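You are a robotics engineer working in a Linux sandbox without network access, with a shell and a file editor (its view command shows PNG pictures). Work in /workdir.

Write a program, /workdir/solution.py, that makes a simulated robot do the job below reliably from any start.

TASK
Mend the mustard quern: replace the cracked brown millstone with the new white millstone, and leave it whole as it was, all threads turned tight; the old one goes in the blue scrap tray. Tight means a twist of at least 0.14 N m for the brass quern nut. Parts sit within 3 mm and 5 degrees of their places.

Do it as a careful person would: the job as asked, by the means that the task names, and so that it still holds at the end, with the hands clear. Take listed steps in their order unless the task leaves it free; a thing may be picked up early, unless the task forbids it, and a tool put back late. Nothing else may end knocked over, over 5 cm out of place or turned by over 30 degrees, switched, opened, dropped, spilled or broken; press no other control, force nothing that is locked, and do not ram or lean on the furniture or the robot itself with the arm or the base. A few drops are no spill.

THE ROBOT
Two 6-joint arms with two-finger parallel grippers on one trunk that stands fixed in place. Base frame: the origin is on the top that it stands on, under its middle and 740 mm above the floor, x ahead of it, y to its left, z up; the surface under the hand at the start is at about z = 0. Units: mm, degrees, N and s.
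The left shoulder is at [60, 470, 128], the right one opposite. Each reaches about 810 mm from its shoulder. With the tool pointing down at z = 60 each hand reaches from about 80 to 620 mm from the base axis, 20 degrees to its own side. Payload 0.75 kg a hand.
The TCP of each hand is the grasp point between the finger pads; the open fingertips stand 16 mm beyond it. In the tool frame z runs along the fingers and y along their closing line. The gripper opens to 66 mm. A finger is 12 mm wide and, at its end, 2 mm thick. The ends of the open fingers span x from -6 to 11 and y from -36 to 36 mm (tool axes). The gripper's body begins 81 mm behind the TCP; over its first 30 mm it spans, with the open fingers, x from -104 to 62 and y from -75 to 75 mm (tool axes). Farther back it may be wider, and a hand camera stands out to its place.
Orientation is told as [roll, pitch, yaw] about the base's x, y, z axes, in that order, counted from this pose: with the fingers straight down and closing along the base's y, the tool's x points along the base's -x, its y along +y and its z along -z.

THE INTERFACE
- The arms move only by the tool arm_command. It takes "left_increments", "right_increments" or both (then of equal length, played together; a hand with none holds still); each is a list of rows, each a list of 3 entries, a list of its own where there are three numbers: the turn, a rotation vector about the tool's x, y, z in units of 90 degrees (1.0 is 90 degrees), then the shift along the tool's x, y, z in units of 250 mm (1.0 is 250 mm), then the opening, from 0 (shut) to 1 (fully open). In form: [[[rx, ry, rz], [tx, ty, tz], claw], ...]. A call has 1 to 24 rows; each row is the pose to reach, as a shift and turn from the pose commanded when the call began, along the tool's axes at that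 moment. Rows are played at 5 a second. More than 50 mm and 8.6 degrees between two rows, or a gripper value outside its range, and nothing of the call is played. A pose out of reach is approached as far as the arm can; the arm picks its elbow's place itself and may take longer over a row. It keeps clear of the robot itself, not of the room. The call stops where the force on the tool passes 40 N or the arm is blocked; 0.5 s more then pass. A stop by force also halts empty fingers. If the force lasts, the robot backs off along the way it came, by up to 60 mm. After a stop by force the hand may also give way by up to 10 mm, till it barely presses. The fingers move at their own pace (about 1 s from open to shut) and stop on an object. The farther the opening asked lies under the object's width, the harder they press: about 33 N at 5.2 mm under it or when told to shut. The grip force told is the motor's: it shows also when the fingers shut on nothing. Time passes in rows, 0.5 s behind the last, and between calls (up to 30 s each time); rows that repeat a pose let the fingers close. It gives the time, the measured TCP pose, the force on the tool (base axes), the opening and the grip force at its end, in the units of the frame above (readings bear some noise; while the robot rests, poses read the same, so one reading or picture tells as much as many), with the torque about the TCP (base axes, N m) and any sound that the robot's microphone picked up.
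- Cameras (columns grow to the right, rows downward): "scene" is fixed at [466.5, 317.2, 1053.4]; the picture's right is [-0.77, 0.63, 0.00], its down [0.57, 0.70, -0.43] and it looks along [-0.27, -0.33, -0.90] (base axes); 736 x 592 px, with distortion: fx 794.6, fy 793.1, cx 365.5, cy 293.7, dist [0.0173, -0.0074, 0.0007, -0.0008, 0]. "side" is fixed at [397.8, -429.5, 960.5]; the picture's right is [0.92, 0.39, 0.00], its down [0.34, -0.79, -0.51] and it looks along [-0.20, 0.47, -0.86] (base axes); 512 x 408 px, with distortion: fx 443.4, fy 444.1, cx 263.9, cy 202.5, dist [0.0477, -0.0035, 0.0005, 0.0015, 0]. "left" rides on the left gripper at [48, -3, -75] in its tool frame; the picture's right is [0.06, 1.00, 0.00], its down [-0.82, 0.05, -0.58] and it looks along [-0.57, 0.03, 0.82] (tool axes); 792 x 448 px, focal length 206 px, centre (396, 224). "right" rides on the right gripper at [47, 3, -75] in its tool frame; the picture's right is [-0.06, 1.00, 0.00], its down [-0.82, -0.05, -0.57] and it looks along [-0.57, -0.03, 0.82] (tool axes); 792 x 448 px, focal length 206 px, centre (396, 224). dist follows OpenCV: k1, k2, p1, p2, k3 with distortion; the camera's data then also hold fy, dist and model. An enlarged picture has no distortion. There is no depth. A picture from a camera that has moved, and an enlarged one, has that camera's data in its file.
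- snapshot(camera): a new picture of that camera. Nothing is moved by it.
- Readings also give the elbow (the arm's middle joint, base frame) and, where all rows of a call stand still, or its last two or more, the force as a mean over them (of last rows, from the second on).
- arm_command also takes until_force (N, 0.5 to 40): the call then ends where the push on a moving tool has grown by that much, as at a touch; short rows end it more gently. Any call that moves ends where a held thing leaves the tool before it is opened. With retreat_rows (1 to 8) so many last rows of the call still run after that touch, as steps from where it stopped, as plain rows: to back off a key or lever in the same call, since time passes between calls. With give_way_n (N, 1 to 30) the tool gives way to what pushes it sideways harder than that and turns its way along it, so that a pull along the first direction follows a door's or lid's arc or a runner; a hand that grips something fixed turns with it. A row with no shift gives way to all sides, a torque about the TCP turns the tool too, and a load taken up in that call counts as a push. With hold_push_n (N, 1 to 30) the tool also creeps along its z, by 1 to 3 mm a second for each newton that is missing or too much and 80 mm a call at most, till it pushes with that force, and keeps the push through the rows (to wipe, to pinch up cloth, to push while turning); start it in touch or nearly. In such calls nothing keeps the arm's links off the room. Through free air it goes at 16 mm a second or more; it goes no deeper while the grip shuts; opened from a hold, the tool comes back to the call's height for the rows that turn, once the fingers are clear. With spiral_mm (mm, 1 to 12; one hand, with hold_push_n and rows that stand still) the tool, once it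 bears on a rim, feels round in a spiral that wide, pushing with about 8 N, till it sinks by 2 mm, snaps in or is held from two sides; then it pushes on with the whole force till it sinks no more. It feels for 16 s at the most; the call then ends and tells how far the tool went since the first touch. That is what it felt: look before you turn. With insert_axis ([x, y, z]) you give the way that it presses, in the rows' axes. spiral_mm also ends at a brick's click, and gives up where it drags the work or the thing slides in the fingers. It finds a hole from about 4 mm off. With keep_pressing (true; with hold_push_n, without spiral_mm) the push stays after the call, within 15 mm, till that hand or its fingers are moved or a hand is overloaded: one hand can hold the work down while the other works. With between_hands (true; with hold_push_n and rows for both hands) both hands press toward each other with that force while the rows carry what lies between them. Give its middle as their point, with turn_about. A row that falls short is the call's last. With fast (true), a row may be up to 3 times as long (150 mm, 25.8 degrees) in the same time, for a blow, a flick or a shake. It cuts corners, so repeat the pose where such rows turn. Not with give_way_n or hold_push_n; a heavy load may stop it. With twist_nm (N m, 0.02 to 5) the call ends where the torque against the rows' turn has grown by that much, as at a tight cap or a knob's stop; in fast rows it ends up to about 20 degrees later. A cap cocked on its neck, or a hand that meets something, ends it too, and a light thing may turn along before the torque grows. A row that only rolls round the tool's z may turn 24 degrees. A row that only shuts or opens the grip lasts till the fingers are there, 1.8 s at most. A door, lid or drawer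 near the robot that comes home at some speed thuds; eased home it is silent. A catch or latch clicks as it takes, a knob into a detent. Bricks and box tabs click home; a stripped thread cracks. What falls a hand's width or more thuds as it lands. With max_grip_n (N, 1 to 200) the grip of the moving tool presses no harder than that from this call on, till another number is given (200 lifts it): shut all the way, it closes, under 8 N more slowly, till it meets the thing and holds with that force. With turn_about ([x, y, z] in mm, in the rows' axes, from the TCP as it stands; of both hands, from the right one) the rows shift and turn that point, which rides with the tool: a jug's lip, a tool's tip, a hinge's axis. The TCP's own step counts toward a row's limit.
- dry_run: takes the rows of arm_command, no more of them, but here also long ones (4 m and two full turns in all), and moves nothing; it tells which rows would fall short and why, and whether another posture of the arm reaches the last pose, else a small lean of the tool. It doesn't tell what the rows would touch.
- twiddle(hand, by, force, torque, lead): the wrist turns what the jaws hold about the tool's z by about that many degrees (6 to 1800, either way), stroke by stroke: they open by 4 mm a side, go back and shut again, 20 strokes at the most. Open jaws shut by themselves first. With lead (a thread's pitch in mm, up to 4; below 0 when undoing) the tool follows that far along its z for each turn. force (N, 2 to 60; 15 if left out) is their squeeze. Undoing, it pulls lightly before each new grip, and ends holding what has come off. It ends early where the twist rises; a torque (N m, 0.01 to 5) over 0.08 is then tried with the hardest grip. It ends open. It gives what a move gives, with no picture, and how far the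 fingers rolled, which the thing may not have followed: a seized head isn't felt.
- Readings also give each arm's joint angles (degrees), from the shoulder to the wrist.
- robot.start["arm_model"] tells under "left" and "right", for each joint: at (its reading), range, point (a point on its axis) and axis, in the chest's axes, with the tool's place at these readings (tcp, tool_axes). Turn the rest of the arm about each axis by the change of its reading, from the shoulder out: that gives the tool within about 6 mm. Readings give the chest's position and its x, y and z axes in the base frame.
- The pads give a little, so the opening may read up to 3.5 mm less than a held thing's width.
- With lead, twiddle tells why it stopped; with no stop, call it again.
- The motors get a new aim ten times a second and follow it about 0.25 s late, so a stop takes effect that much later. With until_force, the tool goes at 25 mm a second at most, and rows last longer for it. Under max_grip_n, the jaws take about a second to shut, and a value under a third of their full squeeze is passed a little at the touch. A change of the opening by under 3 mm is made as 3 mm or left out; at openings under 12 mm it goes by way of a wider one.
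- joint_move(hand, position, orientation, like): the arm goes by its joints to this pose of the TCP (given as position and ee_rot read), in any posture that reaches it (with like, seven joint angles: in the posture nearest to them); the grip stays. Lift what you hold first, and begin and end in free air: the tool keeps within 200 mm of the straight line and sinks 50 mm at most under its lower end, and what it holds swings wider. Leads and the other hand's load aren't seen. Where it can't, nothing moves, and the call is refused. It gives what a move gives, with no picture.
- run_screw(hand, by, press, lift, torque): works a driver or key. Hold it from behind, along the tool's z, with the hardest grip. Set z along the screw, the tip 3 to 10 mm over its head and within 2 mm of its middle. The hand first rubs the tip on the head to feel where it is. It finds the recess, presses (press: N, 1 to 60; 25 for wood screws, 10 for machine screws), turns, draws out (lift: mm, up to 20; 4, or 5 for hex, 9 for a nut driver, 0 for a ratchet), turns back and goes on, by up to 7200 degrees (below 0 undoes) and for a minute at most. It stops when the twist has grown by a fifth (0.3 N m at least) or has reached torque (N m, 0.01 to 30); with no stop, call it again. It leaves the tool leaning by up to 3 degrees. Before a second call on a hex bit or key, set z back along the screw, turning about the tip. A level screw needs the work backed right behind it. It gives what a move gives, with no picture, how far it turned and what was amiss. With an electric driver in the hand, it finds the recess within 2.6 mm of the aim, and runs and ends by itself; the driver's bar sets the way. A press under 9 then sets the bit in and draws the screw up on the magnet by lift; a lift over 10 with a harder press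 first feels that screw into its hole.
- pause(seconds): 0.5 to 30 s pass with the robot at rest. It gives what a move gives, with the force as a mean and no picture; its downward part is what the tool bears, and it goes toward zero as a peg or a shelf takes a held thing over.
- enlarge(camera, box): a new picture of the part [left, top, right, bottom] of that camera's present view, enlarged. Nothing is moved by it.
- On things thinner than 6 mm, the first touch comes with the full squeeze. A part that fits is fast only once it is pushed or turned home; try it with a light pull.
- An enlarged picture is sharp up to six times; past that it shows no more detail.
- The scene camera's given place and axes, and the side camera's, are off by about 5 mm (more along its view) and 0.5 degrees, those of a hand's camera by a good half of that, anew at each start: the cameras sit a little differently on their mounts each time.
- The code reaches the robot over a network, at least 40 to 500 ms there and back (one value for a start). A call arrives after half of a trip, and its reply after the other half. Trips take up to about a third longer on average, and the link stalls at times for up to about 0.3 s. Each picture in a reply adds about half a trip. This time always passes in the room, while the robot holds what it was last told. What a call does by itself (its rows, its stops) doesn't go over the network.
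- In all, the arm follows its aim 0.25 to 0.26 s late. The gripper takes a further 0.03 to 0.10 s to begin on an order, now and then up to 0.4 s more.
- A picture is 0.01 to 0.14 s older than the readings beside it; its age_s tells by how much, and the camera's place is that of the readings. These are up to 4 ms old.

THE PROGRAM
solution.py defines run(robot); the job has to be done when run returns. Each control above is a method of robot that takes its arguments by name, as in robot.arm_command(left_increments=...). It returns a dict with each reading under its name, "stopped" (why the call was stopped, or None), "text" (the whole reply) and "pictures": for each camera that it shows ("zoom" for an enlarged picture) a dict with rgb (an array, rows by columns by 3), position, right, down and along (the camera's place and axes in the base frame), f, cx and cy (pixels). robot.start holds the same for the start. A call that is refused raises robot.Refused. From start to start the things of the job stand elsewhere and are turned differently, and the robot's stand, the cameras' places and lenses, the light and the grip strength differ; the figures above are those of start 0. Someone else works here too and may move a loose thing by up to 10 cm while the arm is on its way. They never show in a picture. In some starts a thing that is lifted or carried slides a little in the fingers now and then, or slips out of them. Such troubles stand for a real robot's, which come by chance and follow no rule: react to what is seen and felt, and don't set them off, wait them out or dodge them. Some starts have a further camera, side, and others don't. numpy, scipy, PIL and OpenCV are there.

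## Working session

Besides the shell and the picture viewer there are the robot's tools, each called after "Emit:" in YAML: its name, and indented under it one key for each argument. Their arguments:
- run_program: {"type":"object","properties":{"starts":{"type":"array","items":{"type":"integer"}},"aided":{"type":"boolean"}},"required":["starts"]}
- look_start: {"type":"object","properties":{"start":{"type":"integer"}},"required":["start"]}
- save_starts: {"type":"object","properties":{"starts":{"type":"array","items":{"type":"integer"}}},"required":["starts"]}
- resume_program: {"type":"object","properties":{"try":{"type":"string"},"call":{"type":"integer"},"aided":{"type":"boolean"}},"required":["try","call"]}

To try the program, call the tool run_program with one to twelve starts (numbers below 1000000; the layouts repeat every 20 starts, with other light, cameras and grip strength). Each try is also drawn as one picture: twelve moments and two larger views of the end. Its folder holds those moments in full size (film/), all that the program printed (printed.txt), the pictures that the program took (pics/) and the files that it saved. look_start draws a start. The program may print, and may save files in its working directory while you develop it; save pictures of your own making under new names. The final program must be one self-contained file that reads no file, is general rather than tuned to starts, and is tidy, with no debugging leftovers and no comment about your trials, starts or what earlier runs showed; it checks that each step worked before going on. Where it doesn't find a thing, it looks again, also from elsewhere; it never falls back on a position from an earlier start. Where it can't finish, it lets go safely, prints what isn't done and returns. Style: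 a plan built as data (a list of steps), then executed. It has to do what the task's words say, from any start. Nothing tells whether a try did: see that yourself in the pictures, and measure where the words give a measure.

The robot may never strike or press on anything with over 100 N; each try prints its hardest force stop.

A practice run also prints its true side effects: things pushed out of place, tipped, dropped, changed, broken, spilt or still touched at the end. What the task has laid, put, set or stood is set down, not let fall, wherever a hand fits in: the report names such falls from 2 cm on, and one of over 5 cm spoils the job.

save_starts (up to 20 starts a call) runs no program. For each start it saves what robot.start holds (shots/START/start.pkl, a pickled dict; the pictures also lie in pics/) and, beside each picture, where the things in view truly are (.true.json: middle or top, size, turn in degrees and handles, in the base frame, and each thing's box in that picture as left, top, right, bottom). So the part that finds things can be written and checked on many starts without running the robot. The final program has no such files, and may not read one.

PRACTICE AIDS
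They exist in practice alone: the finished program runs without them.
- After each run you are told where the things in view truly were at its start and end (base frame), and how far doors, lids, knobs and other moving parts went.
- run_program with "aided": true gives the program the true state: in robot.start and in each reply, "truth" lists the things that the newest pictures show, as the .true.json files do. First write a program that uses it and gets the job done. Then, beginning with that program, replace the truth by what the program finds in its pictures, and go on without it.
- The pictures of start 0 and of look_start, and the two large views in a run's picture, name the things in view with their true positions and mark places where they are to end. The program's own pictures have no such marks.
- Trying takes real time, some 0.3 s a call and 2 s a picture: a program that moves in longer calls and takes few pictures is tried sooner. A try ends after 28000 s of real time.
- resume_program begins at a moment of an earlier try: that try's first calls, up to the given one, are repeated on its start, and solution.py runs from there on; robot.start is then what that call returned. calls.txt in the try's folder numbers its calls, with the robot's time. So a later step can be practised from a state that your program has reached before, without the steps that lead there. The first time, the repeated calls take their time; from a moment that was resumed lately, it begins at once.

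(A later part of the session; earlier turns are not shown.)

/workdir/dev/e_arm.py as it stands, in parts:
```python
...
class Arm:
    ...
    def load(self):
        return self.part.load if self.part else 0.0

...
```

```bash
cd /workdir && L=runs/081_start471/log.txt && n=$(grep -n "##### put the white" $L | cut -d: -f1) && sed -n "$n,+62p" $L | cut -c1-230; grep -n "quern \[" $L; ls runs/081_start471 | head -30; cat dev/env.py
```

```text
##### put the white millstone on
  route 0 0 (0, 0, 0) 18.0
  route 0 0 (0, 0, 0) 18.0
  look left news [18.32 -3.56  3.24 -1.64  5.7   3.01] 15.36 [192.     0.99   0.42   0.74] rest [ 0.04 -0.01  0.01] [-0.    0.01 -0.  ]
  view 64
  spot white millstone [227.72 214.74   0.  ] 0.0 1.0
  examine white millstone [227.01 213.89  -0.16] 10.15 0.0 0.96
  route 0 1 (0, 0, 0) 18.0
  look left news [ 2.4   1.65  0.15 -0.51  0.32 -0.46] 5.69 [211.     0.99   0.41   0.81] rest [ 0.16 -0.09  0.19] [ 0.    0.02 -0.03]
  view 65
  spot white millstone [231.23 213.71   0.  ] 0.0 0.97
  examine white millstone [227.37 213.9   -0.48] 9.87 0.0 0.97
  route 0 0 (0, 0, 0) 18.0
  look left news [ 0.39 -0.23  0.43 -0.01  0.05 -0.03] 1.86 [213.     1.     0.35   0.83] rest [ 0.16 -0.14  0.23] [-0.01  0.02 -0.02]
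  view 66
  spot white millstone [230.64 213.67   0.  ] 0.0 0.97
  examine white millstone [227.28 213.93  -0.42] 9.88 0.0 0.96
    settle 550.9 [ 14.77 -16.21   6.36] [-4.42 -4.24  0.83] F [ 0.  -1.2  0. ] b [-0.36 -1.51 -1.93 -0.75  3.75  0.75]
    settle 553.3 [ 12.6  -12.6    6.12] [-3.97 -3.58  1.19] F [ 0.8 -0.5 -2.4] b [-0.38 -1.84 -1.8  -1.5   4.5   1.5 ]
  look left news [-0.05 -0.01  0.32  0.01 -0.01 -0.05] 0.75 [162.     1.     0.49   0.81] rest [-0.05 -0.05  0.2 ] [ 0.01 -0.01 -0.03]
  view 67
  reach white millstone [227.25 213.88  -0.35] 0.98
    settle 557.5 [ 13.14 -11.08   5.58] [-3.1  -3.68  0.98] F [ 0.2  1.9 -2. ] b [-0.42 -2.26 -1.57 -2.25  5.25  2.25]
    settle 560.0 [11.42 -7.41  5.82] [-2.64 -3.24  1.29] F [ 0.2 -1.  -1.6] b [-0.46 -2.4  -1.48 -3.    5.83  3.  ]
  view 68
  reach white millstone [227.5 214.   -0.4] 0.95
gripped 562.8 tool [242.54 207.39  53.62] w 0.0 26.1 F [ 2.7 -0.2 -0.3] [0.0, -0.05, -0.02] 
  TRUTH NEW 208,218,21 y-52 t0 | COV 7,-233,38 y-60 t0 | WHL 288,-492,32 y-159 t0 | NUT 409,-210,7 y-125 t0 | OLD 230,-239,25 y-120 t0 |
!!! TROUBLE the fingers missed the white millstone 
  TRUTH NEW 208,218,21 y-52 t0 | COV 7,-233,38 y-60 t0 | WHL 288,-492,32 y-159 t0 | NUT 409,-210,7 y-125 t0 | OLD 230,-239,25 y-120 t0 |
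== STATE c214 call 214
  route 6 0 (0, 0, 0) 18.0
  view 69
  trace None
  view 70
  spot brass nut [ 421.69 -218.12    0.  ] 0.0 0.9
  spot hand wheel [ 301.64 -500.27    0.  ] 0.0 0.89
  spot cover [  19.61 -240.96    0.  ] 0.0 1.0
  spot cracked millstone [ 244.09 -245.51    0.  ] 0.0 1.0
  spot scrap tray [ 238.21 -244.48    0.  ] 0.0 0.63
  view 71
  route 0 0 (0, 0, 0) 18.0
  look left news [ 1.56  1.2  -0.86 -0.45  0.23  0.07] 10.74 [382.     0.96   0.41   0.83] rest [ 0.18 -0.07 -0.2 ] [-0.05  0.05  0.12]
  view 72
  route 0 0 (0, 0, 0) 18.0
  look left news [ 0.85 -0.14  0.32 -0.02 -0.01  0.17] 6.61 [369.     0.98   0.45   0.8 ] rest [ 0.6  -0.06  0.21] [-0.03 -0.01  0.13]
  view 73
  route 0 0 (0, 0, 0) 18.0
  look left news [ 0.96  0.84 -0.35 -0.11  0.05  0.08] 9.71 [498.     0.99   0.49   0.78] rest [ 0.55  0.52 -0.19] [-0.03  0.02  0.07]
  view 74
  route 0 0 (0, 0, 0) 18.0
  look left news [ 0.36  0.31 -0.16 -0.05  0.1   0.09] 2.88 [398.     1.     0.46   0.83] rest [-0.01  0.14 -0.18] [-0.04  0.07  0.07]
  view 75
    fallen? [222. 211.  21.] t0 merit 16.5 share 0.98
    fallen? [222. 211.  21.] t0 merit 16.4 share 0.98
    fallen? [222. 211.  21.] t0 merit 16.3 share 0.97
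    fallen? [223. 211.   5.] t179 merit 11.8 share 0.98
  lies white millstone [222.51 210.99   0.07] 0.39 mounted False askew False
  TRUTH NEW 208,218,21 y-52 t0 | COV 7,-233,38 y-60 t0 | WHL 288,-492,32 y-159 t0 | NUT 409,-210,7 y-125 t0 | OLD 230,-239,25 y-120 t0 |
  route 0 0 (0, 0, 0) 18.0
  look left news [-0.08 -0.17  0.35  0.01 -0.02 -0.04] 1.2 [222.     0.99   0.37   0.82] rest [-0.05 -0.16  0.3 ] [ 0.01 -0.02 -0.03]
  view 76
  spot white millstone [225.49 210.08   0.  ] 0.0 0.98
36:  quern [281.35 -87.61 127.25] 0.71 [281.68 -87.81  90.83] -90.28 0.86 -50.1 169.9
calls.txt
film
film.png
joints.txt
log.txt
map_196f9e90.npy
map_21acc951.npy
map_2625120e.npy
map_27bd498d.npy
map_5024b329.npy
map_5599a0ca.npy
map_65c7810d.npy
map_6639a046.npy
map_67f5704c.npy
map_720a14b3.npy
map_774ef5b6.npy
map_a3b76ea8.npy
map_afa6b9c3.npy
map_b2526d11.npy
map_ca500f96.npy
map_cca393cb.npy
map_de7c7702.npy
map_eed1e89e.npy
map_ff61d839.npy
pics
printed.txt
solution.py
state_1.pkl
state_2.pkl
state_3.pkl
import os,sys,glob
os.chdir('/tmp')
for f in ['a_geo','devlog']+[os.path.basename(p)[:-3] for p in sorted(glob.glob('/workdir/dev/[b-h]_*.py'))]+['viz']: exec(compile(open(f'/workdir/dev/{f}.py').read(),f,'exec'))
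def log(*a): print(*[round(x,2) if isinstance(x,float) else x for x in a])
R='/workdir/runs/'
```

```bash
cd /workdir && cat dev/f_find.py
```

```text
# ---------------------------------------------------------------- finding things by colour

def above(values, limit, softness=0.08):
    return np.clip((values - limit) / (2 * softness) + 0.5, 0, 1)


def colour_maps(view):
    """How much each pixel looks like each colour, judged against the table's own."""
    if not hasattr(view, "maps"):
        colour, rgb = table_colour(view), blur(view.rgb, 0.7)
        warm, cool = np.moveaxis(tint(rgb) - tint(colour), -1, 0)
        light = np.log((rgb[..., 1] + 6) / (colour[1] + 6))
        grey = above(warm, 0.09, 0.04) * above(-warm, -0.42) * above(cool, 0.02, 0.04) * above(-cool, -0.4)
        yellow = above(warm, 0.14) * above(-cool, 0.28)
        view.maps = {
            "table": table_mask(view, colour),
            "red": above(warm, 0.72, 0.12) * above(cool, -0.32),
            "yellow": yellow,
            "brass": np.maximum(yellow, above(warm, 0.1, 0.04) * above(light, 0.25, 0.1)),
            "brown": above(warm, 0.3) * above(-warm, -0.75) * above(cool, -0.36) * above(-cool, -0.08),
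            "wood": above(warm, 0.14, 0.04) * above(-warm, -0.68) * above(cool, -0.44) * above(-cool, -0.12),
            "white": grey * above(light, 0.12, 0.12),
            "black": grey * above(-light, 0.45, 0.15),
            "blue": above(cool - warm, 0.45, 0.12) * above(cool, 0.3),
        }
        view.maps = {name: np.asarray(values, np.float32) for name, values in view.maps.items()}
    return view.maps


def plan_view(view, image, height, low, high, cell):
    """An image of the view resampled on a level grid; also the grid's points and what of it is seen."""
    x, y = np.meshgrid(np.arange(low[0], high[0], cell), np.arange(low[1], high[1], cell), indexing="ij")
    points = np.stack([x, y, np.full_like(x, height)], -1).astype(float)
    pixels = view.project(points)
    seen = (sample(view.clear, pixels) > 0.99).astype(np.float32)
    return sample(image, pixels) * seen, points, seen


def share_of(view, colour, place, radius):
    """How much of what is seen of a level disc has a colour; 1 if hardly any of it is seen."""
    values, points, seen = plan_view(view, colour_maps(view)[colour], place[2], place - radius, place + radius, 2.0)
    within = norm(points - place, axis=-1) < radius
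    return (values[within].sum() + 20) / (seen[within].sum() + 20)


def tray_misfit(view, frame):
    """How much of a picture contradicts a tray at a frame, in parts of its area: table within it, or blue beside it."""
    def area(margin):
        image = np.zeros_like(view.clear)
        corners = level_grid((-1, -1), (2, 2), 2) * (Tray.HALF + margin + Tray.OBLONG * X)
        pixels = view.project(carry(frame, np.vstack([corners, corners + Tray.height * Z])))
        return cv2.fillConvexPoly(image, cv2.convexHull(np.clip(pixels, -4000, 4000).astype(np.int32)), 1)

    maps, within = colour_maps(view), area(-6)
    wrong = maps["table"] * within + maps["blue"] * (area(40) - area(4))
    return (wrong * view.clear).sum() / (1 + (within * (view.clear + 0.2)).sum())


def level_grid(low, high, cell):
    """Points on the table between two corners."""
    return np.mgrid[low[0]:high[0]:cell, low[1]:high[1]:cell, 0:1].reshape(3, -1).T


def ring(inner, outer, height, oblong=None):
    """Points spread over a level ring or, given by how much it is longer along x, over an oblong band."""
    steps = np.arange(48)
    out = np.stack([heading(137.5 * step) for step in steps])
    radii = inner + (outer - inner) * (steps[:, None] * 0.414 % 1)
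    if oblong is not None:
        return out / np.abs(out).max(1, keepdims=True) * (radii + oblong * X) + height * Z
    return out * radii + height * Z


def find_pattern(view, pattern, stances, low, high):
    """The frame between two corners at which a pattern of colours fits best, and its fit (up to 1).

    pattern: (colour, points on the thing, weight); stances: the frames in which the thing may rest at x = y = 0.
    """
    maps = colour_maps(view)

    def fit(places, stance, count):
        total = 0.0
        for colour, points, weight in pattern:
            pixels = view.project(places[:, None] + carry(stance, points[:count]))
            seen = sample(view.clear, pixels)
            enough = count * (0.6 if weight > 0 else 0.3)
            total += weight * (sample(maps[colour], pixels) * seen).sum(1) / np.maximum(seen.sum(1), enough)
        return total

    coarse, fine, found = level_grid(low, high, 5.0), level_grid((-3, -3), (3.1, 3.1), 1.5), []
    for stance in stances:
        places = (coarse[np.argsort(fit(coarse, stance, 16))[-40:], None] + fine).reshape(-1, 3)
        scores = fit(places, stance, 48)
        peak = (scores > scores.max() - 0.02) & (norm(places - places[scores.argmax()], axis=1) < 12)
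        found.append((moved(stance, places[peak].mean(0)), float(scores.max())))
    return max(found, key=lambda entry: entry[1])


def find_trace(view, earlier, colour, radius, table, low, high):
    """Where between two corners most of a colour has come onto the table since an earlier view; None if nowhere."""
    (values, points, _), (old, _, _) = (plan_view(each, colour_maps(each)[colour], 15, low, high, 4.0)
                                        for each in (view, earlier))
    values = blur(np.maximum(0, values - cv2.dilate(old, disc(2))) * table.was_bare(points), 0.15 * radius)
    return points.reshape(-1, 3)[values.argmax()] if values.max() > 0.1 else None


def find_leaflet(view, low, high):
    """The likeliest frame of a leaflet that stands between two corners and faces the robot, and its fit."""
    maps = colour_maps(view)
    table = blur(maps["table"], 2)
    paper = blur(cv2.dilate(maps["white"] * (1 - maps["table"]), disc(2)), 2)
    face = Leaflet.on_front(*(values.ravel() for values in np.meshgrid(np.linspace(-0.9, 0.9, 5), [0.1, 0.4, 0.8])))
    across = np.concatenate([np.linspace(-0.9, 0.9, 12), np.repeat([-1, 1], 6)])
    up = np.concatenate([np.zeros(12), np.tile(np.linspace(0.08, 0.8, 6), 2)])
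    within = Leaflet.on_front(across * 0.96, np.maximum(up, 0.04))
    beyond = Leaflet.on_front(across * 1.05, up) + np.outer(up == 0, 11 * X)

    def fit(places, yaw):
        def at(image, points):
            return sample(image, view.project(places[:, None] + points @ turn(Z * yaw).T))
        return (at(paper, within) * at(table, beyond)).mean(1) + (0.2 * at(paper, face) - at(table, face)).mean(1)

    def best_of(places, yaws):
        found = []
        for yaw in yaws:
            chosen = places[unit(places) @ heading(yaw) < -0.5]
            if len(chosen):
                scores = fit(chosen, yaw)
                found.append((scores.max(), chosen[scores.argmax()], yaw))
        return max(found, key=lambda entry: entry[0])

    _, place, yaw = best_of(level_grid(low, high, 14.0), np.arange(0, 360, 5))
    score, place, yaw = best_of(level_grid(place - 24, place + 24, 4.0), yaw + np.arange(-6, 7, 1.5))
    log('leaflet', place, yaw, score)  # DEV
    return upright(place, yaw), score


def colour_round(views, frame, colour, offsets, usual):
    """For each degree that some points are turned about a frame's axis: how much more than usual they show a colour."""
    points = carry(frame, np.stack([offsets @ turn(Z * angle).T for angle in range(360)]))
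    total = 0.0
    for view in views:
        pixels = view.project(points)
        total += ((sample(colour_maps(view)[colour], pixels) - usual) * sample(view.clear, pixels)).mean(1)
    return total


def spoke_turn(views, frame):
    """By how much a wheel's spokes are turned from those of a frame."""
    red = colour_round(views, frame, "red", np.arange(22.0, 44.0, 2)[:, None] * X + WHEEL.LEVEL * Z, 0.2)
    return wrap(np.argmax(sum(np.roll(red, shift) for shift in range(-3, 4)).reshape(3, 120).sum(0)), 120)


def knob_signs(views, frame):
    """For each spoke of a wheel, how much speaks for the wooden knob standing at its end, or against it."""
    return colour_round(views, frame, "wood", WHEEL.RIM * X + np.arange(40.0, 62.0, 3)[:, None] * Z, 0.9)[::120]


def hole_turn(views, frame):
    """By how much a stone's six feed holes are turned from those of a frame."""
    angles, dark = np.arange(0.0, 360.0, 2.0), 0.0
    for view in views:
        pixels = view.project(carry(frame, [21 * heading(angle) + 26 * Z for angle in angles]))
        light = sample(blur(view.rgb[..., 1], 1.0), pixels)
        dark += (np.median(light) - light) * sample(view.clear, pixels)
    return float(np.degrees(np.angle(dark @ np.exp(6j * np.radians(angles)))) / 6)


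def measure(shape, frame, views, freedom, others=(), reach=4.0):
    """Like fit_outline, but a wheel or a stone may be turned about its axis by any angle."""
    frame, share = fit_outline(shape, frame, views, freedom, others, reach)
    if shape in (WHEEL, STONE):
        frame = frame @ upright((0, 0, 0), (spoke_turn if shape is WHEEL else hole_turn)(views, frame))
        frame, share = fit_outline(shape, frame, views, np.minimum(freedom, 2), others, 1.0)
    return frame, share


def edge_layers(view, colour, spread):
    """For each of eight directions, how much edge faces that way within a spread of each pixel, at a colour."""
    down, right = np.gradient(blur(np.sqrt(view.rgb + 12), 0.8), axis=(0, 1))
    strengths = np.array([2 * norm(right * x + down * y, axis=-1) for x, y, _ in map(heading, np.arange(8) * 22.5)])
    near = cv2.dilate(colour_maps(view)[colour], disc(spread + 2))
    layers = np.float32(strengths / (strengths + 1.5) * (strengths > 0.9 * strengths.max(0)) * near)
    layers = np.array([blur(cv2.dilate(layer, disc(spread)), spread / 2) for layer in layers])
    return layers - layers.mean(0) / 2


def edge_under(view, layers, shape, frame, shifts):
    """How much edge lies under the outlines of a shape, for each of many shifts of its frame."""
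    points, tangents = (np.vstack(values) for values in zip(*shape.outlines(carry(inverse(frame), view.place))))
    chosen = np.linspace(0, len(points) - 1, 60).astype(int)
    chosen = chosen[~hidden(carry(frame, points[chosen]), view.place, shape, frame)]
    points, ahead = carry(frame, points[chosen]), carry(frame, points[chosen] + tangents[chosen])
    right, down = (view.project(ahead) - view.project(points)).T
    facing = np.round(np.degrees(np.arctan2(right, -down)) / 22.5).astype(int) % 8
    pixels = np.clip(view.project(shifts[:, None] + points) + 0.5, 0, view.size - 1).astype(int)
    return layers[facing, pixels[..., 1], pixels[..., 0]].mean(1)


def likely_middles(shape, colour, views, place, others, step):
    """Points round a place where a fallen shape may have its middle, and which of the views see each."""
    points = np.mgrid[-120:120:step, -120:120:step, 4:165:step].reshape(3, -1).T + place * [1, 1, 0]
    shown = np.array([sample(blur(colour_maps(view)[colour] * view.clear, shape.radius * view.scale_at(place) / 4),
                             view.project(points)) for view in views])
    chosen = np.flatnonzero((shown > 0.25).sum(0) > 1)
    room = Clutter(others).distance(points[chosen], shape.radius + 3)
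    chosen = chosen[(room > 3) & (room < shape.radius + 3)]
    points, shown = points[chosen], shown[:, chosen]
    if not len(points):
        return points, shown
    seen = np.array([(sample(view.clear, view.project(points)) > 0.99)
                     & ~np.any([hidden(points, view.place, *other) for other in others], axis=0) for view in views])
    chosen = np.argsort(-(shown * seen).sum(0) / (seen.sum(0) + 0.5))[:min(6000, (seen.sum(0) > 1).sum())]
    return points[chosen], seen[:, chosen]


def find_fallen(shape, colour, views, place, others, guesses):
    """Search several views for a shape that may lie anyhow round a place, or at one of some guessed frames.

    Returns the frame that explains most edges, and its merit, which grows with their share and number.
    """
    step, middle, found = 2.6 + 0.08 * shape.radius, middle_of(shape), []
    points, seen = likely_middles(shape, colour, views, place, others, step)
    layers = [edge_layers(view, colour, 0.45 * step * view.scale_at(place)) for view in views]
    for attitude in attitudes(180)[:90 if shape is NUT else 180] if len(points) else []:
        frame, shifts = moved(attitude @ pose(-middle), points.mean(0)), points - points.mean(0)
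        scores = sum(edge_under(view, edges, shape, frame, shifts) * sees
                     for view, edges, sees in zip(views, layers, seen))
        scores /= seen.sum(0) + 0.5
        found += [(scores[index], moved(frame, shifts[index])) for index in np.argsort(-scores)[:3]]
    frames = list(guesses)
    for _, frame in sorted(found, key=lambda entry: -entry[0]):
        if len(frames) < 16 and all(norm(carry(frame, middle) - carry(other, middle)) > 2 * step
                                    or frame[:3, 2] @ other[:3, 2] < 0.9 for other in frames):
            frames.append(frame)

    def refine(frame):
        frame, share = measure(shape, frame, views, [4, 4, 4, 10, 10, 10], others, step)
        if shape is WHEEL:
            frame = frame @ upright((0, 0, 0), 120 * np.argmax(knob_signs(views, frame)))
        frame, share = fit_outline(shape, frame, views, [2, 2, 2, 4, 4, 4], others, 2)
        count = sum(EdgeProbe(view, shape, frame, others, 1).count for view in views)
        return (share - 0.55) * np.sqrt(count), frame, share

    fits = sorted(map(refine, frames), key=lambda fit: -fit[0])
    for merit, frame, share in fits[:4]: log('    fallen?', carry(frame, shape.height / 2 * Z).round(0), 't%.0f merit %.1f share %.2f' % (tilt_of(frame), merit, share))  # DEV
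    return fits[0][1], fits[0][0]


WHEEL_PATTERN = [("red", ring(48, 53, 30), 0.8), ("red", ring(7, 12, 36), 0.2),
                 ("red", ring(59, 64, 30), -0.6), ("red", ring(36, 42, 30), -0.4)]
NUT_PATTERN = [("brass", ring(6, 12, 14), 0.7), ("table", ring(24, 32, 4), 0.3),
               ("brass", ring(19, 30, 14), -0.6), ("brass", ring(0, 2, 14), -0.1)]
COVER_PATTERN = [("yellow", ring(38, 51, 45), 0.6), ("yellow", ring(20, 34, 70), 0.4),
                 ("yellow", ring(60, 68, 30), -0.7)]
WHITE_PATTERN = [("white", ring(30, 47, 26), 0.85), ("black", ring(0, 11, 40), 0.15), ("white", ring(56, 68, 26), -0.9)]
BROWN_PATTERN = [("brown", ring(30, 47, 26), 0.85), ("black", ring(0, 11, 40), 0.15), ("brown", ring(54, 62, 26), -0.3)]
TRAY_PATTERN = [("blue", ring(0, 50, 15, Tray.OBLONG), 0.4), ("blue", ring(54, 68, 30, Tray.OBLONG), 0.6),
                ("blue", ring(74, 86, 24, Tray.OBLONG), -0.9)]
```

```bash
cd /workdir && L=runs/081_start471/log.txt && grep -n "left\|STOP\|resync\|TROUBLE\|#####" $L | cut -c1-220 | head -50; head -5 runs/081_start471/joints.txt | cut -c1-300; grep -n "def keep_joints" -A12 dev/devlog.py
```

```text
1:seat left [-0.96 -1.5   0.87] 1.0
3:##### look over the table
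21:##### measure the quern
39:##### unscrew the nut
85:##### lay the nut aside
109:##### take the hand wheel off
135:  STOP 236.0 tool [ 415.89 -289.46  128.09] w 0.0 25.7 F [-0.3  0.8  0. ] [0.06, -0.02, 0.01] stopped in row 17 (right hand): the held thing left the tool; the commanded pose is now the measured one stopped in row 17
136:!!! TROUBLE the hand wheel slipped out of the fingers 
140:  resync [1.45 1.33 0.65] [-0.08 -0.04  0.02]
234:##### take the cover off
278:##### put the cracked millstone in the scrap tray
325:##### put the white millstone on
328:  look left news [18.32 -3.56  3.24 -1.64  5.7   3.01] 15.36 [192.     0.99   0.42   0.74] rest [ 0.04 -0.01  0.01] [-0.    0.01 -0.  ]
333:  look left news [ 2.4   1.65  0.15 -0.51  0.32 -0.46] 5.69 [211.     0.99   0.41   0.81] rest [ 0.16 -0.09  0.19] [ 0.    0.02 -0.03]
338:  look left news [ 0.39 -0.23  0.43 -0.01  0.05 -0.03] 1.86 [213.     1.     0.35   0.83] rest [ 0.16 -0.14  0.23] [-0.01  0.02 -0.02]
344:  look left news [-0.05 -0.01  0.32  0.01 -0.01 -0.05] 0.75 [162.     1.     0.49   0.81] rest [-0.05 -0.05  0.2 ] [ 0.01 -0.01 -0.03]
353:!!! TROUBLE the fingers missed the white millstone 
367:  look left news [ 1.56  1.2  -0.86 -0.45  0.23  0.07] 10.74 [382.     0.96   0.41   0.83] rest [ 0.18 -0.07 -0.2 ] [-0.05  0.05  0.12]
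370:  look left news [ 0.85 -0.14  0.32 -0.02 -0.01  0.17] 6.61 [369.     0.98   0.45   0.8 ] rest [ 0.6  -0.06  0.21] [-0.03 -0.01  0.13]
373:  look left news [ 0.96  0.84 -0.35 -0.11  0.05  0.08] 9.71 [498.     0.99   0.49   0.78] rest [ 0.55  0.52 -0.19] [-0.03  0.02  0.07]
376:  look left news [ 0.36  0.31 -0.16 -0.05  0.1   0.09] 2.88 [398.     1.     0.46   0.83] rest [-0.01  0.14 -0.18] [-0.04  0.07  0.07]
385:  look left news [-0.08 -0.17  0.35  0.01 -0.02 -0.04] 1.2 [222.     0.99   0.37   0.82] rest [-0.05 -0.16  0.3 ] [ 0.01 -0.02 -0.03]
391:  look left news [-0.43 -0.05  0.14  0.02  0.   -0.09] 2.09 [161.     1.     0.44   0.81] rest [-0.34 -0.13  0.1 ] [ 0.02  0.   -0.07]
401:  look left news [ 0.1  -0.44  0.12  0.06  0.04 -0.01] 0.42 [147.     1.     0.41   0.83] rest [-0.03 -0.01  0.07] [ 0.03  0.01 -0.01]
407:  look left news [ 3.04  0.42  3.38  0.05 -0.02  0.08] 13.11 [69.    0.88  0.42  0.71] rest [0.55 0.24 0.05] [ 0.07 -0.11  0.08]
429:  STOP 687.3 tool [ 290.55 -100.4   147.15] w 0.0 25.7 F [ 0.7 -1.   2.1] [0.13, 0.08, 0.04] stopped in row 16 (left hand): the held thing left the tool; the commanded pose is now the measured one stopped in row 16 (
430:!!! TROUBLE the white millstone slipped out of the fingers 
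434:  resync [ -5.06   0.03 -17.27] [-3.43  2.66 -1.5 ]
462:!!! TROUBLE no hand can get at the white millstone 
493:!!! TROUBLE no hand can get at the white millstone 
524:!!! TROUBLE no hand can get at the white millstone 
555:!!! TROUBLE no hand can get at the white millstone 
586:!!! TROUBLE no hand can get at the white millstone 
617:!!! TROUBLE no hand can get at the white millstone 
648:!!! TROUBLE no hand can get at the white millstone 
679:!!! TROUBLE no hand can get at the white millstone 
{"side": "left", "t": 8.5, "goal": [-6.374390140463454, -14.13535184019112, 87.39809480923584, -0.005219191133034595, 106.78067169175611, -6.330912755212779], "first": [-61.905277189910926, 41.5040020934582, 12.344187123050645, 0.16497509122274526, 122.69199203070951, -61.519903812494135], "got": [-
{"side": "right", "t": 13.1, "goal": [6.31592401882552, -14.15961009166067, 87.43461488643109, 0.008906615246815623, 106.76371938600813, 6.27354226860686], "first": [49.2456418479005, -0.9655107091447757, 78.25143885581085, -0.054041456039195794, 103.45157967513258, 48.98678676207505], "got": [6.248
{"side": "right", "t": 26.9, "goal": [59.89905072761406, -8.946138870832096, 97.76744145191041, 0.0038916652935525042, 91.21778364375511, -0.047263036403904835], "first": [7.076620353613443, -13.968650821888582, 87.11253679187098, -0.053404707117899616, 106.65003534308602, 5.984495324303698], "got":
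{"side": "right", "t": 36.5, "goal": [61.66221372766734, 16.4812389107586, 70.91748894542424, 0.1087762027328196, 93.18032693816926, -109.38279433501083], "first": [60.08966079240986, -8.912036251758034, 98.13222507940979, -0.1702708044913464, 91.09475634393671, -0.3431981715034803], "got": [61.6232
{"side": "right", "t": 46.1, "goal": [61.549219483302544, 16.406546425538842, 75.59901999784189, 0.16044004265089692, 88.50517613255194, 0.5327754594922851], "first": [61.636445685333946, 16.54338918204518, 70.85645345626881, 0.2056689763652958, 93.23971759965454, -109.05581805963743], "got": [61.61
75:def keep_joints(a,rows,push,learn):
76-    import json
77-    tool,pts,axes=a.chain.solve(a.angles);lev=tool[:3,3]-pts
78-    json.dump(dict(side=a.side,t=a.reply['time_s'],goal=list(rows[-1]),first=list(rows[0]),got=list(a.angles),bias=list(a.bias),band=list(a.band),push=list(push),learn=bool(learn),adrift=a.adrift,part=a.part.name if a.part else '',m=list((lev[:,0]*axes[:,1]-lev[:,1]*axes[:,0])/300),F=list(a.force),z=tool[2,3]),f:=open('joints.txt','a'));f.write('\n');f.close()
79-TIPPED=ON_RIM=[]
80-def wheel_rightings(): pass
81-def nut_rightings(): pass
82-def upgrade(shop):
83-    if not hasattr(shop.room,'mast'):
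84-        new=Room(shop.arms); new.leaflets=shop.room.leaflets; shop.room=new
85-        new.mast=fit_outline(MAST,pose(),[shop.scene],[28,28,0,0,0,0],reach=28)[0]; log('mast',new.mast[:3,3])
86-    shop.__dict__.setdefault('bad_spots',[]); shop.__dict__.setdefault('false_starts',0)
87-    if not hasattr(shop.table,'bare'): shop.table.bare=shop.table.weight.copy()
```

```bash
cd /workdir && python3 - <<'EOF'
import json,numpy as np
np.set_printoptions(precision=2,suppress=True,linewidth=220)
for l in open('runs/081_start471/joints.txt'):
    d=json.loads(l)
    if d['side']=='left': print(d['t'],np.array(d['goal']),np.array(d['goal'])-d['got'],np.array(d['bias']),d['learn'],d['adrift'])
EOF
grep -n "left" runs/081_start471/calls.txt | cut -c1-200 | head -24
```

```text
8.5 [ -6.37 -14.14  87.4   -0.01 106.78  -6.33] [-4.03  2.99 -7.21  4.15  7.29 -3.65] [0. 0. 0. 0. 0. 0.] True False
536.3 [-45.69 -14.54 135.87 -25.51  43.18  60.75] [ 0.16 -2.67 -0.88  5.78  5.74 -7.26] [-0.75  0.75 -0.75  0.75  0.75 -0.75] True False
543.2 [-75.36 -15.84 137.61  32.17  43.01 -70.14] [ 0.41 -1.34 -0.94 -8.42  5.24  8.87] [-0.67  0.   -1.19  1.5   1.5  -1.5 ] True False
547.1 [-75.98 -15.45 137.28  32.4   43.65 -70.74] [ 0.24 -0.53 -1.01 -7.16  4.51  7.92] [-0.47 -0.67 -1.66  0.75  2.25 -0.75] True False
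550.9 [-76.03 -11.39 140.45  36.18  37.41 -76.01] [-0.02 -1.15  0.48 -8.64  3.44  8.84] [-0.35 -0.93 -2.17  0.    3.    0.  ] True False
553.3 [-76.03 -11.39 140.45  36.19  37.41 -76.02] [-0.05 -0.65  0.25 -7.2   2.82  7.8 ] [-0.36 -1.51 -1.93 -0.75  3.75  0.75] True False
557.5 [-75.97  -8.18 142.2   39.57  33.19 -80.27] [-0.08 -0.84  0.46 -7.94  1.77  8.12] [-0.38 -1.84 -1.8  -1.5   4.5   1.5 ] True False
560.0 [-75.97  -8.18 142.2   39.57  33.19 -80.28] [-0.07 -0.29  0.19 -6.69  1.15  7.14] [-0.42 -2.26 -1.57 -2.25  5.25  2.25] True False
567.4 [-75.91 -15.47 137.3   32.35  43.6  -70.64] [ 0.15  1.55 -1.16 -2.34  1.28  3.12] [-0.46 -2.4  -1.48 -3.    5.83  3.  ] True False
575.1 [ -7.65 -18.71  92.11   4.31 103.69  -5.25] [-4.45  4.77 -5.19  8.1   0.36 -8.12] [-0.38 -1.65 -2.06 -3.75  6.47  3.75] True False
588.4 [-62.11 -12.32 111.28   4.36  78.05 117.12] [ 0.89  2.86 -1.86  2.66  0.51 -3.72] [-1.13 -0.9  -2.81 -3.    6.64  3.  ] True False
595.1 [-62.35 -12.37 111.15   4.44  78.3   36.94] [ 0.59  1.75 -0.09  1.97 -0.16 -2.49] [-0.68 -0.15 -3.56 -2.25  6.9   2.25] True False
601.8 [-62.35 -12.42 111.27   4.29  78.22 -42.99] [ 0.15  1.01 -0.3   1.11 -0.06 -1.58] [-0.39  0.6  -3.6  -1.5   6.82  1.5 ] True False
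608.1 [ -62.43  -12.34  111.08    4.31   78.3  -123.11] [ 0.05  0.39  0.2   0.53  0.01 -0.69] [-0.32  1.1  -3.75 -0.95  6.79  0.75] True False
630.6 [-77.29 -15.53 137.1   32.35  43.87 -69.77] [ 0.3  -1.56  0.91 -4.99  0.14  5.67] [-0.29  1.29 -3.65 -0.68  6.8   0.41] True False
634.6 [-77.14 -11.32 140.34  36.14  37.37 -75.13] [-0.25 -3.09  1.5  -6.03 -0.22  6.67] [-0.14  0.54 -3.19 -1.43  6.87  1.16] True False
636.9 [-77.15 -11.32 140.34  36.14  37.37 -75.14] [-0.06 -1.4   0.35 -5.43 -0.07  6.39] [-0.26 -0.21 -2.44 -2.18  6.76  1.91] True False
640.9 [-77.13  -8.17 142.1   39.6   33.24 -79.51] [-0.33 -1.88  1.02 -5.8  -0.62  6.35] [-0.3  -0.91 -2.27 -2.93  6.72  2.66] True False
643.3 [-77.13  -8.17 142.1   39.6   33.24 -79.51] [ 0.12 -0.53  0.08 -5.41  0.12  6.34] [-0.46 -1.66 -1.76 -3.68  6.41  3.41] True False
648.2 [-77.36 -12.24 139.25  39.67  39.19 -79.11] [ 0.27  0.8  -0.21 -2.71 -0.15  3.93] [-0.4  -1.93 -1.72 -4.43  6.47  4.16] True False
656.0 [-73.65  31.37  54.04  11.29  64.32 -13.61] [ 0.55  5.63 -3.41  3.86 -0.24 -4.2 ] [-0.26 -1.53 -1.83 -5.18  6.4   4.91] True False
660.2 [-73.87  31.53  55.46  11.36  63.04 -13.95] [ 0.34  4.15 -1.66  3.08 -0.27 -3.4 ] [ 0.01 -0.78 -2.58 -4.43  6.28  4.16] True False
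665.9 [-73.87  31.45  56.74  11.43  61.84 -14.11] [ 0.2   3.18 -0.84  2.11 -0.11 -2.43] [ 0.18 -0.03 -3.33 -3.68  6.14  3.41] True False
670.4 [-73.87  31.45  56.73  11.43  61.84 -14.11] [-0.14  1.81 -0.03  1.83 -0.04 -1.77] [ 0.28  0.72 -3.75 -2.93  6.08  2.66] True False
673.9 [-73.87  31.45  56.73  11.43  61.85 -14.11] [ 0.21  0.52  0.17  0.72 -0.62 -0.96] [ 0.21  1.47 -3.77 -2.18  6.06  1.91] True False
676.3 [-73.87  31.45  56.74  11.43  61.84 -14.11] [-0.03  0.28 -0.03  0.56 -0.14 -0.51] [ 0.31  1.74 -3.68 -1.82  5.75  1.42] True False
678.3 [-73.87  31.45  56.73  11.43  61.84 -14.11] [ 0.01  0.06  0.26  0.15 -0.32 -0.03] [ 0.3   1.88 -3.7  -1.55  5.68  1.17] True False
680.1 [-73.87  31.45  56.74  11.42  61.84 -14.11] [-0.01  0.17 -0.07  0.09 -0.07 -0.41] [ 0.3   1.91 -3.57 -1.47  5.52  1.15] True False
683.4 [-73.87  31.4   59.12  11.57  59.53 -14.43] [ 0.04 -0.37  0.33 -0.1  -0.1   0.15] [ 0.3   1.99 -3.6  -1.43  5.49  0.95] False False
700.0 [ -7.35 -19.16  92.13   4.21 104.24  -4.85] [-2.78  0.47 -3.86  3.78  1.14 -3.12] [ 0.3   1.99 -3.6  -1.43  5.49  0.95] True True
```

```bash
cd /workdir && head -8 runs/081_start471/calls.txt | cut -c1-400; sed -n 1,22p runs/081_start471/log.txt | cut -c1-250; python3 - <<'EOF'
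import json,glob,numpy as np
np.set_printoptions(precision=2,suppress=True,linewidth=220)
rows=[]
for p in sorted(glob.glob('/workdir/runs/*/joints.txt')):
    seen=set()
    L=open(p).read().split('\n')
    for l in L[:2]:
        if not l: continue
        d=json.loads(l)
        if d['t']>20 or 'first' not in d: continue
        e=np.array(d['goal'])-d['got']
        rows.append((np.abs(e).max(),p.split('/')[3],d['side'],np.array(d['first']),e))
rows.sort(key=lambda r:-r[0])
print(len(rows))
for r in rows[:14]: print(*r)
print('most stretched')
for r in sorted(rows,key=lambda r:r[3][2])[:14]: print(*r)
EOF
```

```text
1 7.3 s arm_command
2 8.5 s arm_command
3 13.1 s arm_command
4 13.6 s snapshot
5 14.3 s snapshot
6 15.8 s snapshot
7 16.5 s enlarge
8 17.1 s enlarge
seat left [-0.96 -1.5   0.87] 1.0
seat right [ 3.15 -0.29  2.05] 0.89
##### look over the table
  route 0 0 (0, 0, 0) -1.09
  route 1 0 (0, 0, 0) 18.0
  view 1
  view 2
  view 3
  view 4
  view 5
  view 6
  view 7
  mast [13.5  -6.39 -0.  ] 0.9
leaflet [-154.   16.    0.] 0.0 0.4913958
leaflet [578. -36.   0.] 195.0 1.1409154
  spot hand wheel [281.75 -87.5   90.  ] 0.0 0.67
  spot white millstone [226.79 214.51   0.  ] 0.0 0.99
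  spot scrap tray [ 242.69 -246.5     0.  ] 0.0 1.0
  TRUTH NEW 212,221,21 y-50 t0 | COV 268,-80,73 y-90 t0 | WHL 268,-81,122 y-90 t0 | NUT 268,-80,133 y-90 t0 | OLD 268,-80,69 y-90 t0 |
== STATE 1 call 10
##### measure the quern
  route 0 0 (0, 0, 0) 18.0
440
7.312195862120973 041_start151 left [-61.88  40.23  14.99   0.06 121.37 -61.57] [-3.81  2.95 -7.26  4.13  7.31 -3.23]
7.287169244858887 081_start471 left [-61.91  41.5   12.34   0.16 122.69 -61.52] [-4.03  2.99 -7.21  4.15  7.29 -3.65]
3.057098155796268 036_start51 left [-61.73  37.81  19.65   0.06 121.28 -61.35] [-1.99  1.42 -2.92  2.16  3.06 -1.78]
1.687170190689784 041_start144 left [-61.83  39.21  17.02  -0.07 124.81 -61.52] [-0.58 -0.51  1.69  0.27 -0.75 -0.7 ]
1.6508326012696983 026_start25 left [-61.11  25.57  40.75  -0.04 114.73 -60.88] [-0.35 -0.75  1.65  0.18 -0.59 -0.6 ]
1.4740485774986212 037_start109 left [-61.15  26.19  39.68  -0.   115.04 -60.81] [-0.52 -0.52  1.47  0.18 -0.64 -0.66]
1.4597123334873885 037_start101 left [-61.53  33.89  26.94  -0.06 120.22 -61.22] [-0.74 -0.59  1.46  0.39 -0.53 -0.92]
1.4256271609336615 062_start377 left [-61.96  40.75  13.83  -0.09 125.79 -61.67] [-1.15 -0.17  0.    0.79  0.64 -1.43]
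1.4191627675508585 065_start412 right [ 61.3   28.01  36.67   0.05 116.37  61.06] [ 0.45 -0.51  1.42 -0.19 -0.69  0.6 ]
1.405758441859433 058_start332 left [-50.73  12.45  60.85   0.02 107.58 -50.47] [-0.26 -0.76  1.41  0.19 -0.42 -0.21]
1.3977935722126063 072_start441 left [-61.14  28.47  36.5   -0.05 116.07 -60.81] [-0.73 -0.27  1.4   0.27 -0.6  -1.15]
1.3823141511655166 064_start393 right [ 61.24  26.73  38.75  -0.06 115.52  60.86] [ 0.36 -0.47  1.38 -0.16 -0.4   0.62]
1.379302075611875 038_start127 right [ 61.49  34.22  26.28   0.11 120.46  61.3 ] [ 0.58 -0.59  1.38 -0.06 -0.38  0.66]
1.365285885135748 061_start367 right [ 61.52  34.48  25.91   0.06 120.65  61.31] [ 0.62 -0.34  1.37 -0.18 -0.7   0.77]
most stretched
7.287169244858887 081_start471 left [-61.91  41.5   12.34   0.16 122.69 -61.52] [-4.03  2.99 -7.21  4.15  7.29 -3.65]
1.4256271609336615 062_start377 left [-61.96  40.75  13.83  -0.09 125.79 -61.67] [-1.15 -0.17  0.    0.79  0.64 -1.43]
7.312195862120973 041_start151 left [-61.88  40.23  14.99   0.06 121.37 -61.57] [-3.81  2.95 -7.26  4.13  7.31 -3.23]
1.0190923930935227 060_start354 left [-61.98  40.08  15.22  -0.   125.39 -61.48] [-0.86 -0.2   0.65  0.5  -0.2  -1.02]
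1.3237393202101124 041_start141 left [-61.87  39.95  15.47  -0.05 124.6  -61.56] [-1.32  0.23 -0.33  1.06  1.09 -1.14]
1.687170190689784 041_start144 left [-61.83  39.21  17.02  -0.07 124.81 -61.52] [-0.58 -0.51  1.69  0.27 -0.75 -0.7 ]
1.1222854236528406 061_start361 left [-61.81  39.07  17.1    0.04 124.82 -61.44] [-0.72 -0.38  1.12  0.39 -0.4  -0.9 ]
3.057098155796268 036_start51 left [-61.73  37.81  19.65   0.06 121.28 -61.35] [-1.99  1.42 -2.92  2.16  3.06 -1.78]
1.1102270741123164 068_start421 left [-61.75  37.56  20.07  -0.01 123.27 -61.41] [-0.6  -0.45  1.11  0.19 -0.44 -1.05]
0.9474793683659612 065_start413 right [ 61.71  37.24  20.6    0.02 123.07  61.47] [ 0.5  -0.24  0.95 -0.28 -0.38  0.52]
1.1358283200320614 068_start427 right [ 61.71  36.67  21.74  -0.04 122.59  61.44] [ 0.83 -0.31  1.14 -0.19 -0.6   0.88]
0.9502113787188566 062_start371 left [-61.65  36.51  22.03  -0.02 122.14 -61.32] [-0.69 -0.14  0.73  0.47 -0.04 -0.95]
0.9922034117478375 064_start398 left [-61.63  35.84  23.26  -0.12 121.85 -61.23] [-0.66 -0.54  0.99  0.21 -0.43 -0.9 ]
1.010234711732437 061_start366 right [ 61.56  35.5   23.91   0.01 121.51  61.32] [ 0.79 -0.27  1.01 -0.39 -0.41  0.98]
```

Emit:
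save_starts:
  starts: [471]

```text
shots/471: start.pkl, pics/000_scene.true.json, pics/000_right.true.json, pics/000_left.true.json, pics/000_side.true.json
```

```bash
cd /workdir && python3 - <<'EOF'
import pickle,glob,numpy as np
for p in sorted(glob.glob('shots/*/start.pkl'),key=lambda p:int(p.split('/')[1])):
    s=pickle.load(open(p,'rb'))
    for side in ('left','right'):
        r=np.array(s[f'{side}_ee_rot'])
        if np.abs(r[:2]).max()>1.3 or abs(r[2])>1 or p.endswith('471/start.pkl'): print(p,side,s[f'{side}_position'],r,s[f'{side}_joint angles'])
print(len(glob.glob('shots/*/start.pkl')))
EOF
cat dev/g_room.py
```

```text
shots/471/start.pkl left [293.0, 29.5, 289.9] [-3.  -1.8 -0.2] [62.2, 40.1, 0.0, 15.4, -0.1, 121.0, 61.8]
shots/471/start.pkl right [285.2, -209.1, 291.3] [-0.6  0.4  0.2] [49.2, -1.1, 0.0, 79.2, -0.1, 102.7, 49.0]
21


# ---------------------------------------------------------------- keeping clear

def block(x, y, z):
    """Points that fill a box."""
    return np.stack(np.meshgrid(*(np.linspace(a, b, int((b - a) / 22) + 2) for a, b in (x, y, z))), -1).reshape(-1, 3)


FINGERTIPS = block((-2, 9), (-15, 15), (15, 16))
HAND = np.vstack([block((-6, 11), (-25, 25), (0, 16)), block((-12, 20), (-42, 42), (-30, -12)),
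                  block((-20, 30), (-68, 68), (-66, -46)), block((-25, 32), (-75, 75), (-111, -81)),
                  block((30, 64), (-14, 14), (-111, -64)), block((-122, 0), (-32, 32), (-160, -81))])


def hand_points(opening, stroke, margin):
    """Points that fill the fingers with their stroke, and the hand behind them, grown by a margin."""
    body = HAND[HAND[:, 2] < -45]
    return np.vstack([Fingers(opening).filling(stroke), body + margin * unit(body * [1, 1, 0])])


class Room:
    """What the hands have to keep clear of. A post is an upright cylinder: x, y, radius, top."""

    MARGIN, FOREARM = 18.0, 45.0
    SWERVES = [(0, 0, 0), (0, 0, 40), (60, 0, 0), (0, 60, 0), (0, -60, 0), (-60, 0, 0), (120, 0, 30), (0, 120, 30),
               (0, -120, 30)]

    def __init__(self, arms):
        self.leaflets, self.mast = [], pose()
        self.shoulders = [(*arm.chain.shoulder[:2], *tier) for arm in arms for tier in ((105, 110), (70, 260))]

    def distance(self, arm, points, posts):
        """How far each point lies from the nearest post or leaflet."""
        shoulders = self.shoulders + np.array([*arm.calibration.state[12:14], 0, 0])
        posts = np.vstack([shoulders, (*self.mast[:2, 3], 28, 2000), *posts])
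        out = norm(points[:, None, :2] - posts[:, :2], axis=-1) - posts[:, 2]
        up = points[:, None, 2] - posts[:, 3]
        distances = np.where((out > 0) & (up > 0), np.hypot(out, up), np.maximum(out, up)).min(1)
        return np.minimum(distances, self.from_leaflets(points) - 10)

    def from_leaflets(self, points):
        distances = [Leaflet.distance(carry(inverse(frame), points)) for frame in self.leaflets]
        return np.min([np.full(len(points), np.inf), *distances], axis=0)

    def clearance(self, arm, angles, posts, travelling=False):
        """The least room round the hand and forearm; when travelling also round its load and over the table."""
        points = HAND
        if travelling and arm.part:
            points = np.vstack([HAND, carry(arm.in_hand, arm.part.hull)])
        points = carry(arm.calibration.tool(angles, arm.load), points)
        joints = arm.chain.solve(angles)[1] + arm.calibration.state[12:15]
        forearm = np.linspace(joints[2], joints[4], 8)
        room = min(self.distance(arm, points, posts).min(), self.distance(arm, forearm, posts).min() - self.FOREARM)
        return min(room, points[:, 2].min()) if travelling else room

    def ease(self, arm, goal, rise, load, posts, need=6):
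        """How well a hand can work at a pose and rise from it with a load; None if it cannot, or lacks the room."""
        worst, strain = 45.0, 0.0
        for frame in (moved(goal, rise * Z), goal):
            angles = arm.posture(frame)
            burden = np.inf if angles is None else arm.chain.burden(angles, load)
            if burden > 1 or abs(angles[5]) > 160:
                return None
            worst = min(worst, self.clearance(arm, angles, posts))
            strain = max(strain, 0.1 * abs(angles[5]) + 0.7 * max(0, 48 - angles[2]) + 0.5 * max(0, 30 - angles[4])
                         + 200 * max(0, burden - 0.88))
        return worst - strain - 0.5 * (180 - tilt_of(goal)) if worst > need else None

    def across(self, arm, start, end, posts, need, swerve=(0, 0, 0)):
        """The line of joint readings between two postures, bowed by a swerve; None if it lacks the room needed."""
        shares = np.linspace(0, 1, 25)[:, None]
        bulge = np.linalg.lstsq(arm.chain.jacobian((start + end) / 2)[1], [*swerve, 0, 0, 0], rcond=1e-3)[0]
        line = start + shares * (end - start) + 4 * shares * (1 - shares) * bulge
        free = all((not any(swerve) or arm.chain.allows(line[k]) and arm.chain.burden(line[k], arm.load) < 1)
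                   and self.clearance(arm, line[k], posts, True) >= need
                   for k in sorted(range(1, 24), key=lambda k: k % 4))
        return list(line) if free else None

    def detour(self, arm, start, end, posts, need):
        """Three lines that lead from one posture to another by way of scattered ones; None if there are none."""
        chance = np.random.default_rng(0)
        changes = chance.normal(size=(300, 6)) * [16, 16, 20, 0, 0, 45]
        changes[:, 4] = -changes[:, 1] - changes[:, 2]
        stops = [angles for angles in start + chance.random((300, 1)) * (end - start) + changes
                 if arm.chain.allows(angles) and arm.chain.burden(angles, arm.load) < 0.95
                 and self.clearance(arm, angles, posts, True) > need + 8]
        outs = [line for line in (self.across(arm, start, angles, posts, need) for angles in stops) if line]
        backs = [line for line in (self.across(arm, angles, end, posts, need) for angles in stops) if line]
        ways = sorted(product(outs, backs),
                      key=lambda way: norm(np.diff([start, way[0][-1], way[1][0], end], axis=0), axis=1).sum())
        for out, back in ways[:300]:
            line = self.across(arm, out[-1], back[0], posts, need)
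            if line:
                return [out, line, back]
        return None

    def route(self, arm, goal, posts):
        """Lines of joint readings that lead to the goal: up, across or by a detour, and down."""
        last = arm.posture(goal)
        if last is None:
            raise Trouble(f"the {arm.side} arm cannot reach {np.round(goal[:3, 3])}")
        up, down = columns = [arm.straight(frame, moved(frame, 210 * Z), angles)[0]
                              for frame, angles in ((arm.tool, arm.angles), (goal, last))]
        rooms = [[self.clearance(arm, angles, posts, True) for angles in column] for column in columns]
        need = min(self.MARGIN, max(rooms[0]) - 3, max(rooms[1]) - 3)
        levels = [[i for i, room in enumerate(column) if room >= need] for column in rooms]
        choices = sorted((i + j + 0.03 * abs(i - j) + 0.1 * norm(swerve), i, j, swerve)
                         for i in levels[0] for j in levels[1] for swerve in self.SWERVES)
        for _, i, j, swerve in choices[:400]:
            line = self.across(arm, up[i], down[j], posts, need - 3, swerve)
            if line:
                log('  route', i, j, swerve, need)  # DEV
                return [up[:i + 1], line, down[j::-1]]
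        i, j = (column[:4][-1] for column in levels)
        for room in (need - 3, need - 10):
            lines = self.detour(arm, up[i], down[j], posts, room)
            if lines:
                log('  route DETOUR', room)  # DEV
                return [up[:i + 1], *lines, down[j::-1]]
        raise Trouble(f"the {arm.side} arm has no free way to {np.round(goal[:3, 3])}")
```

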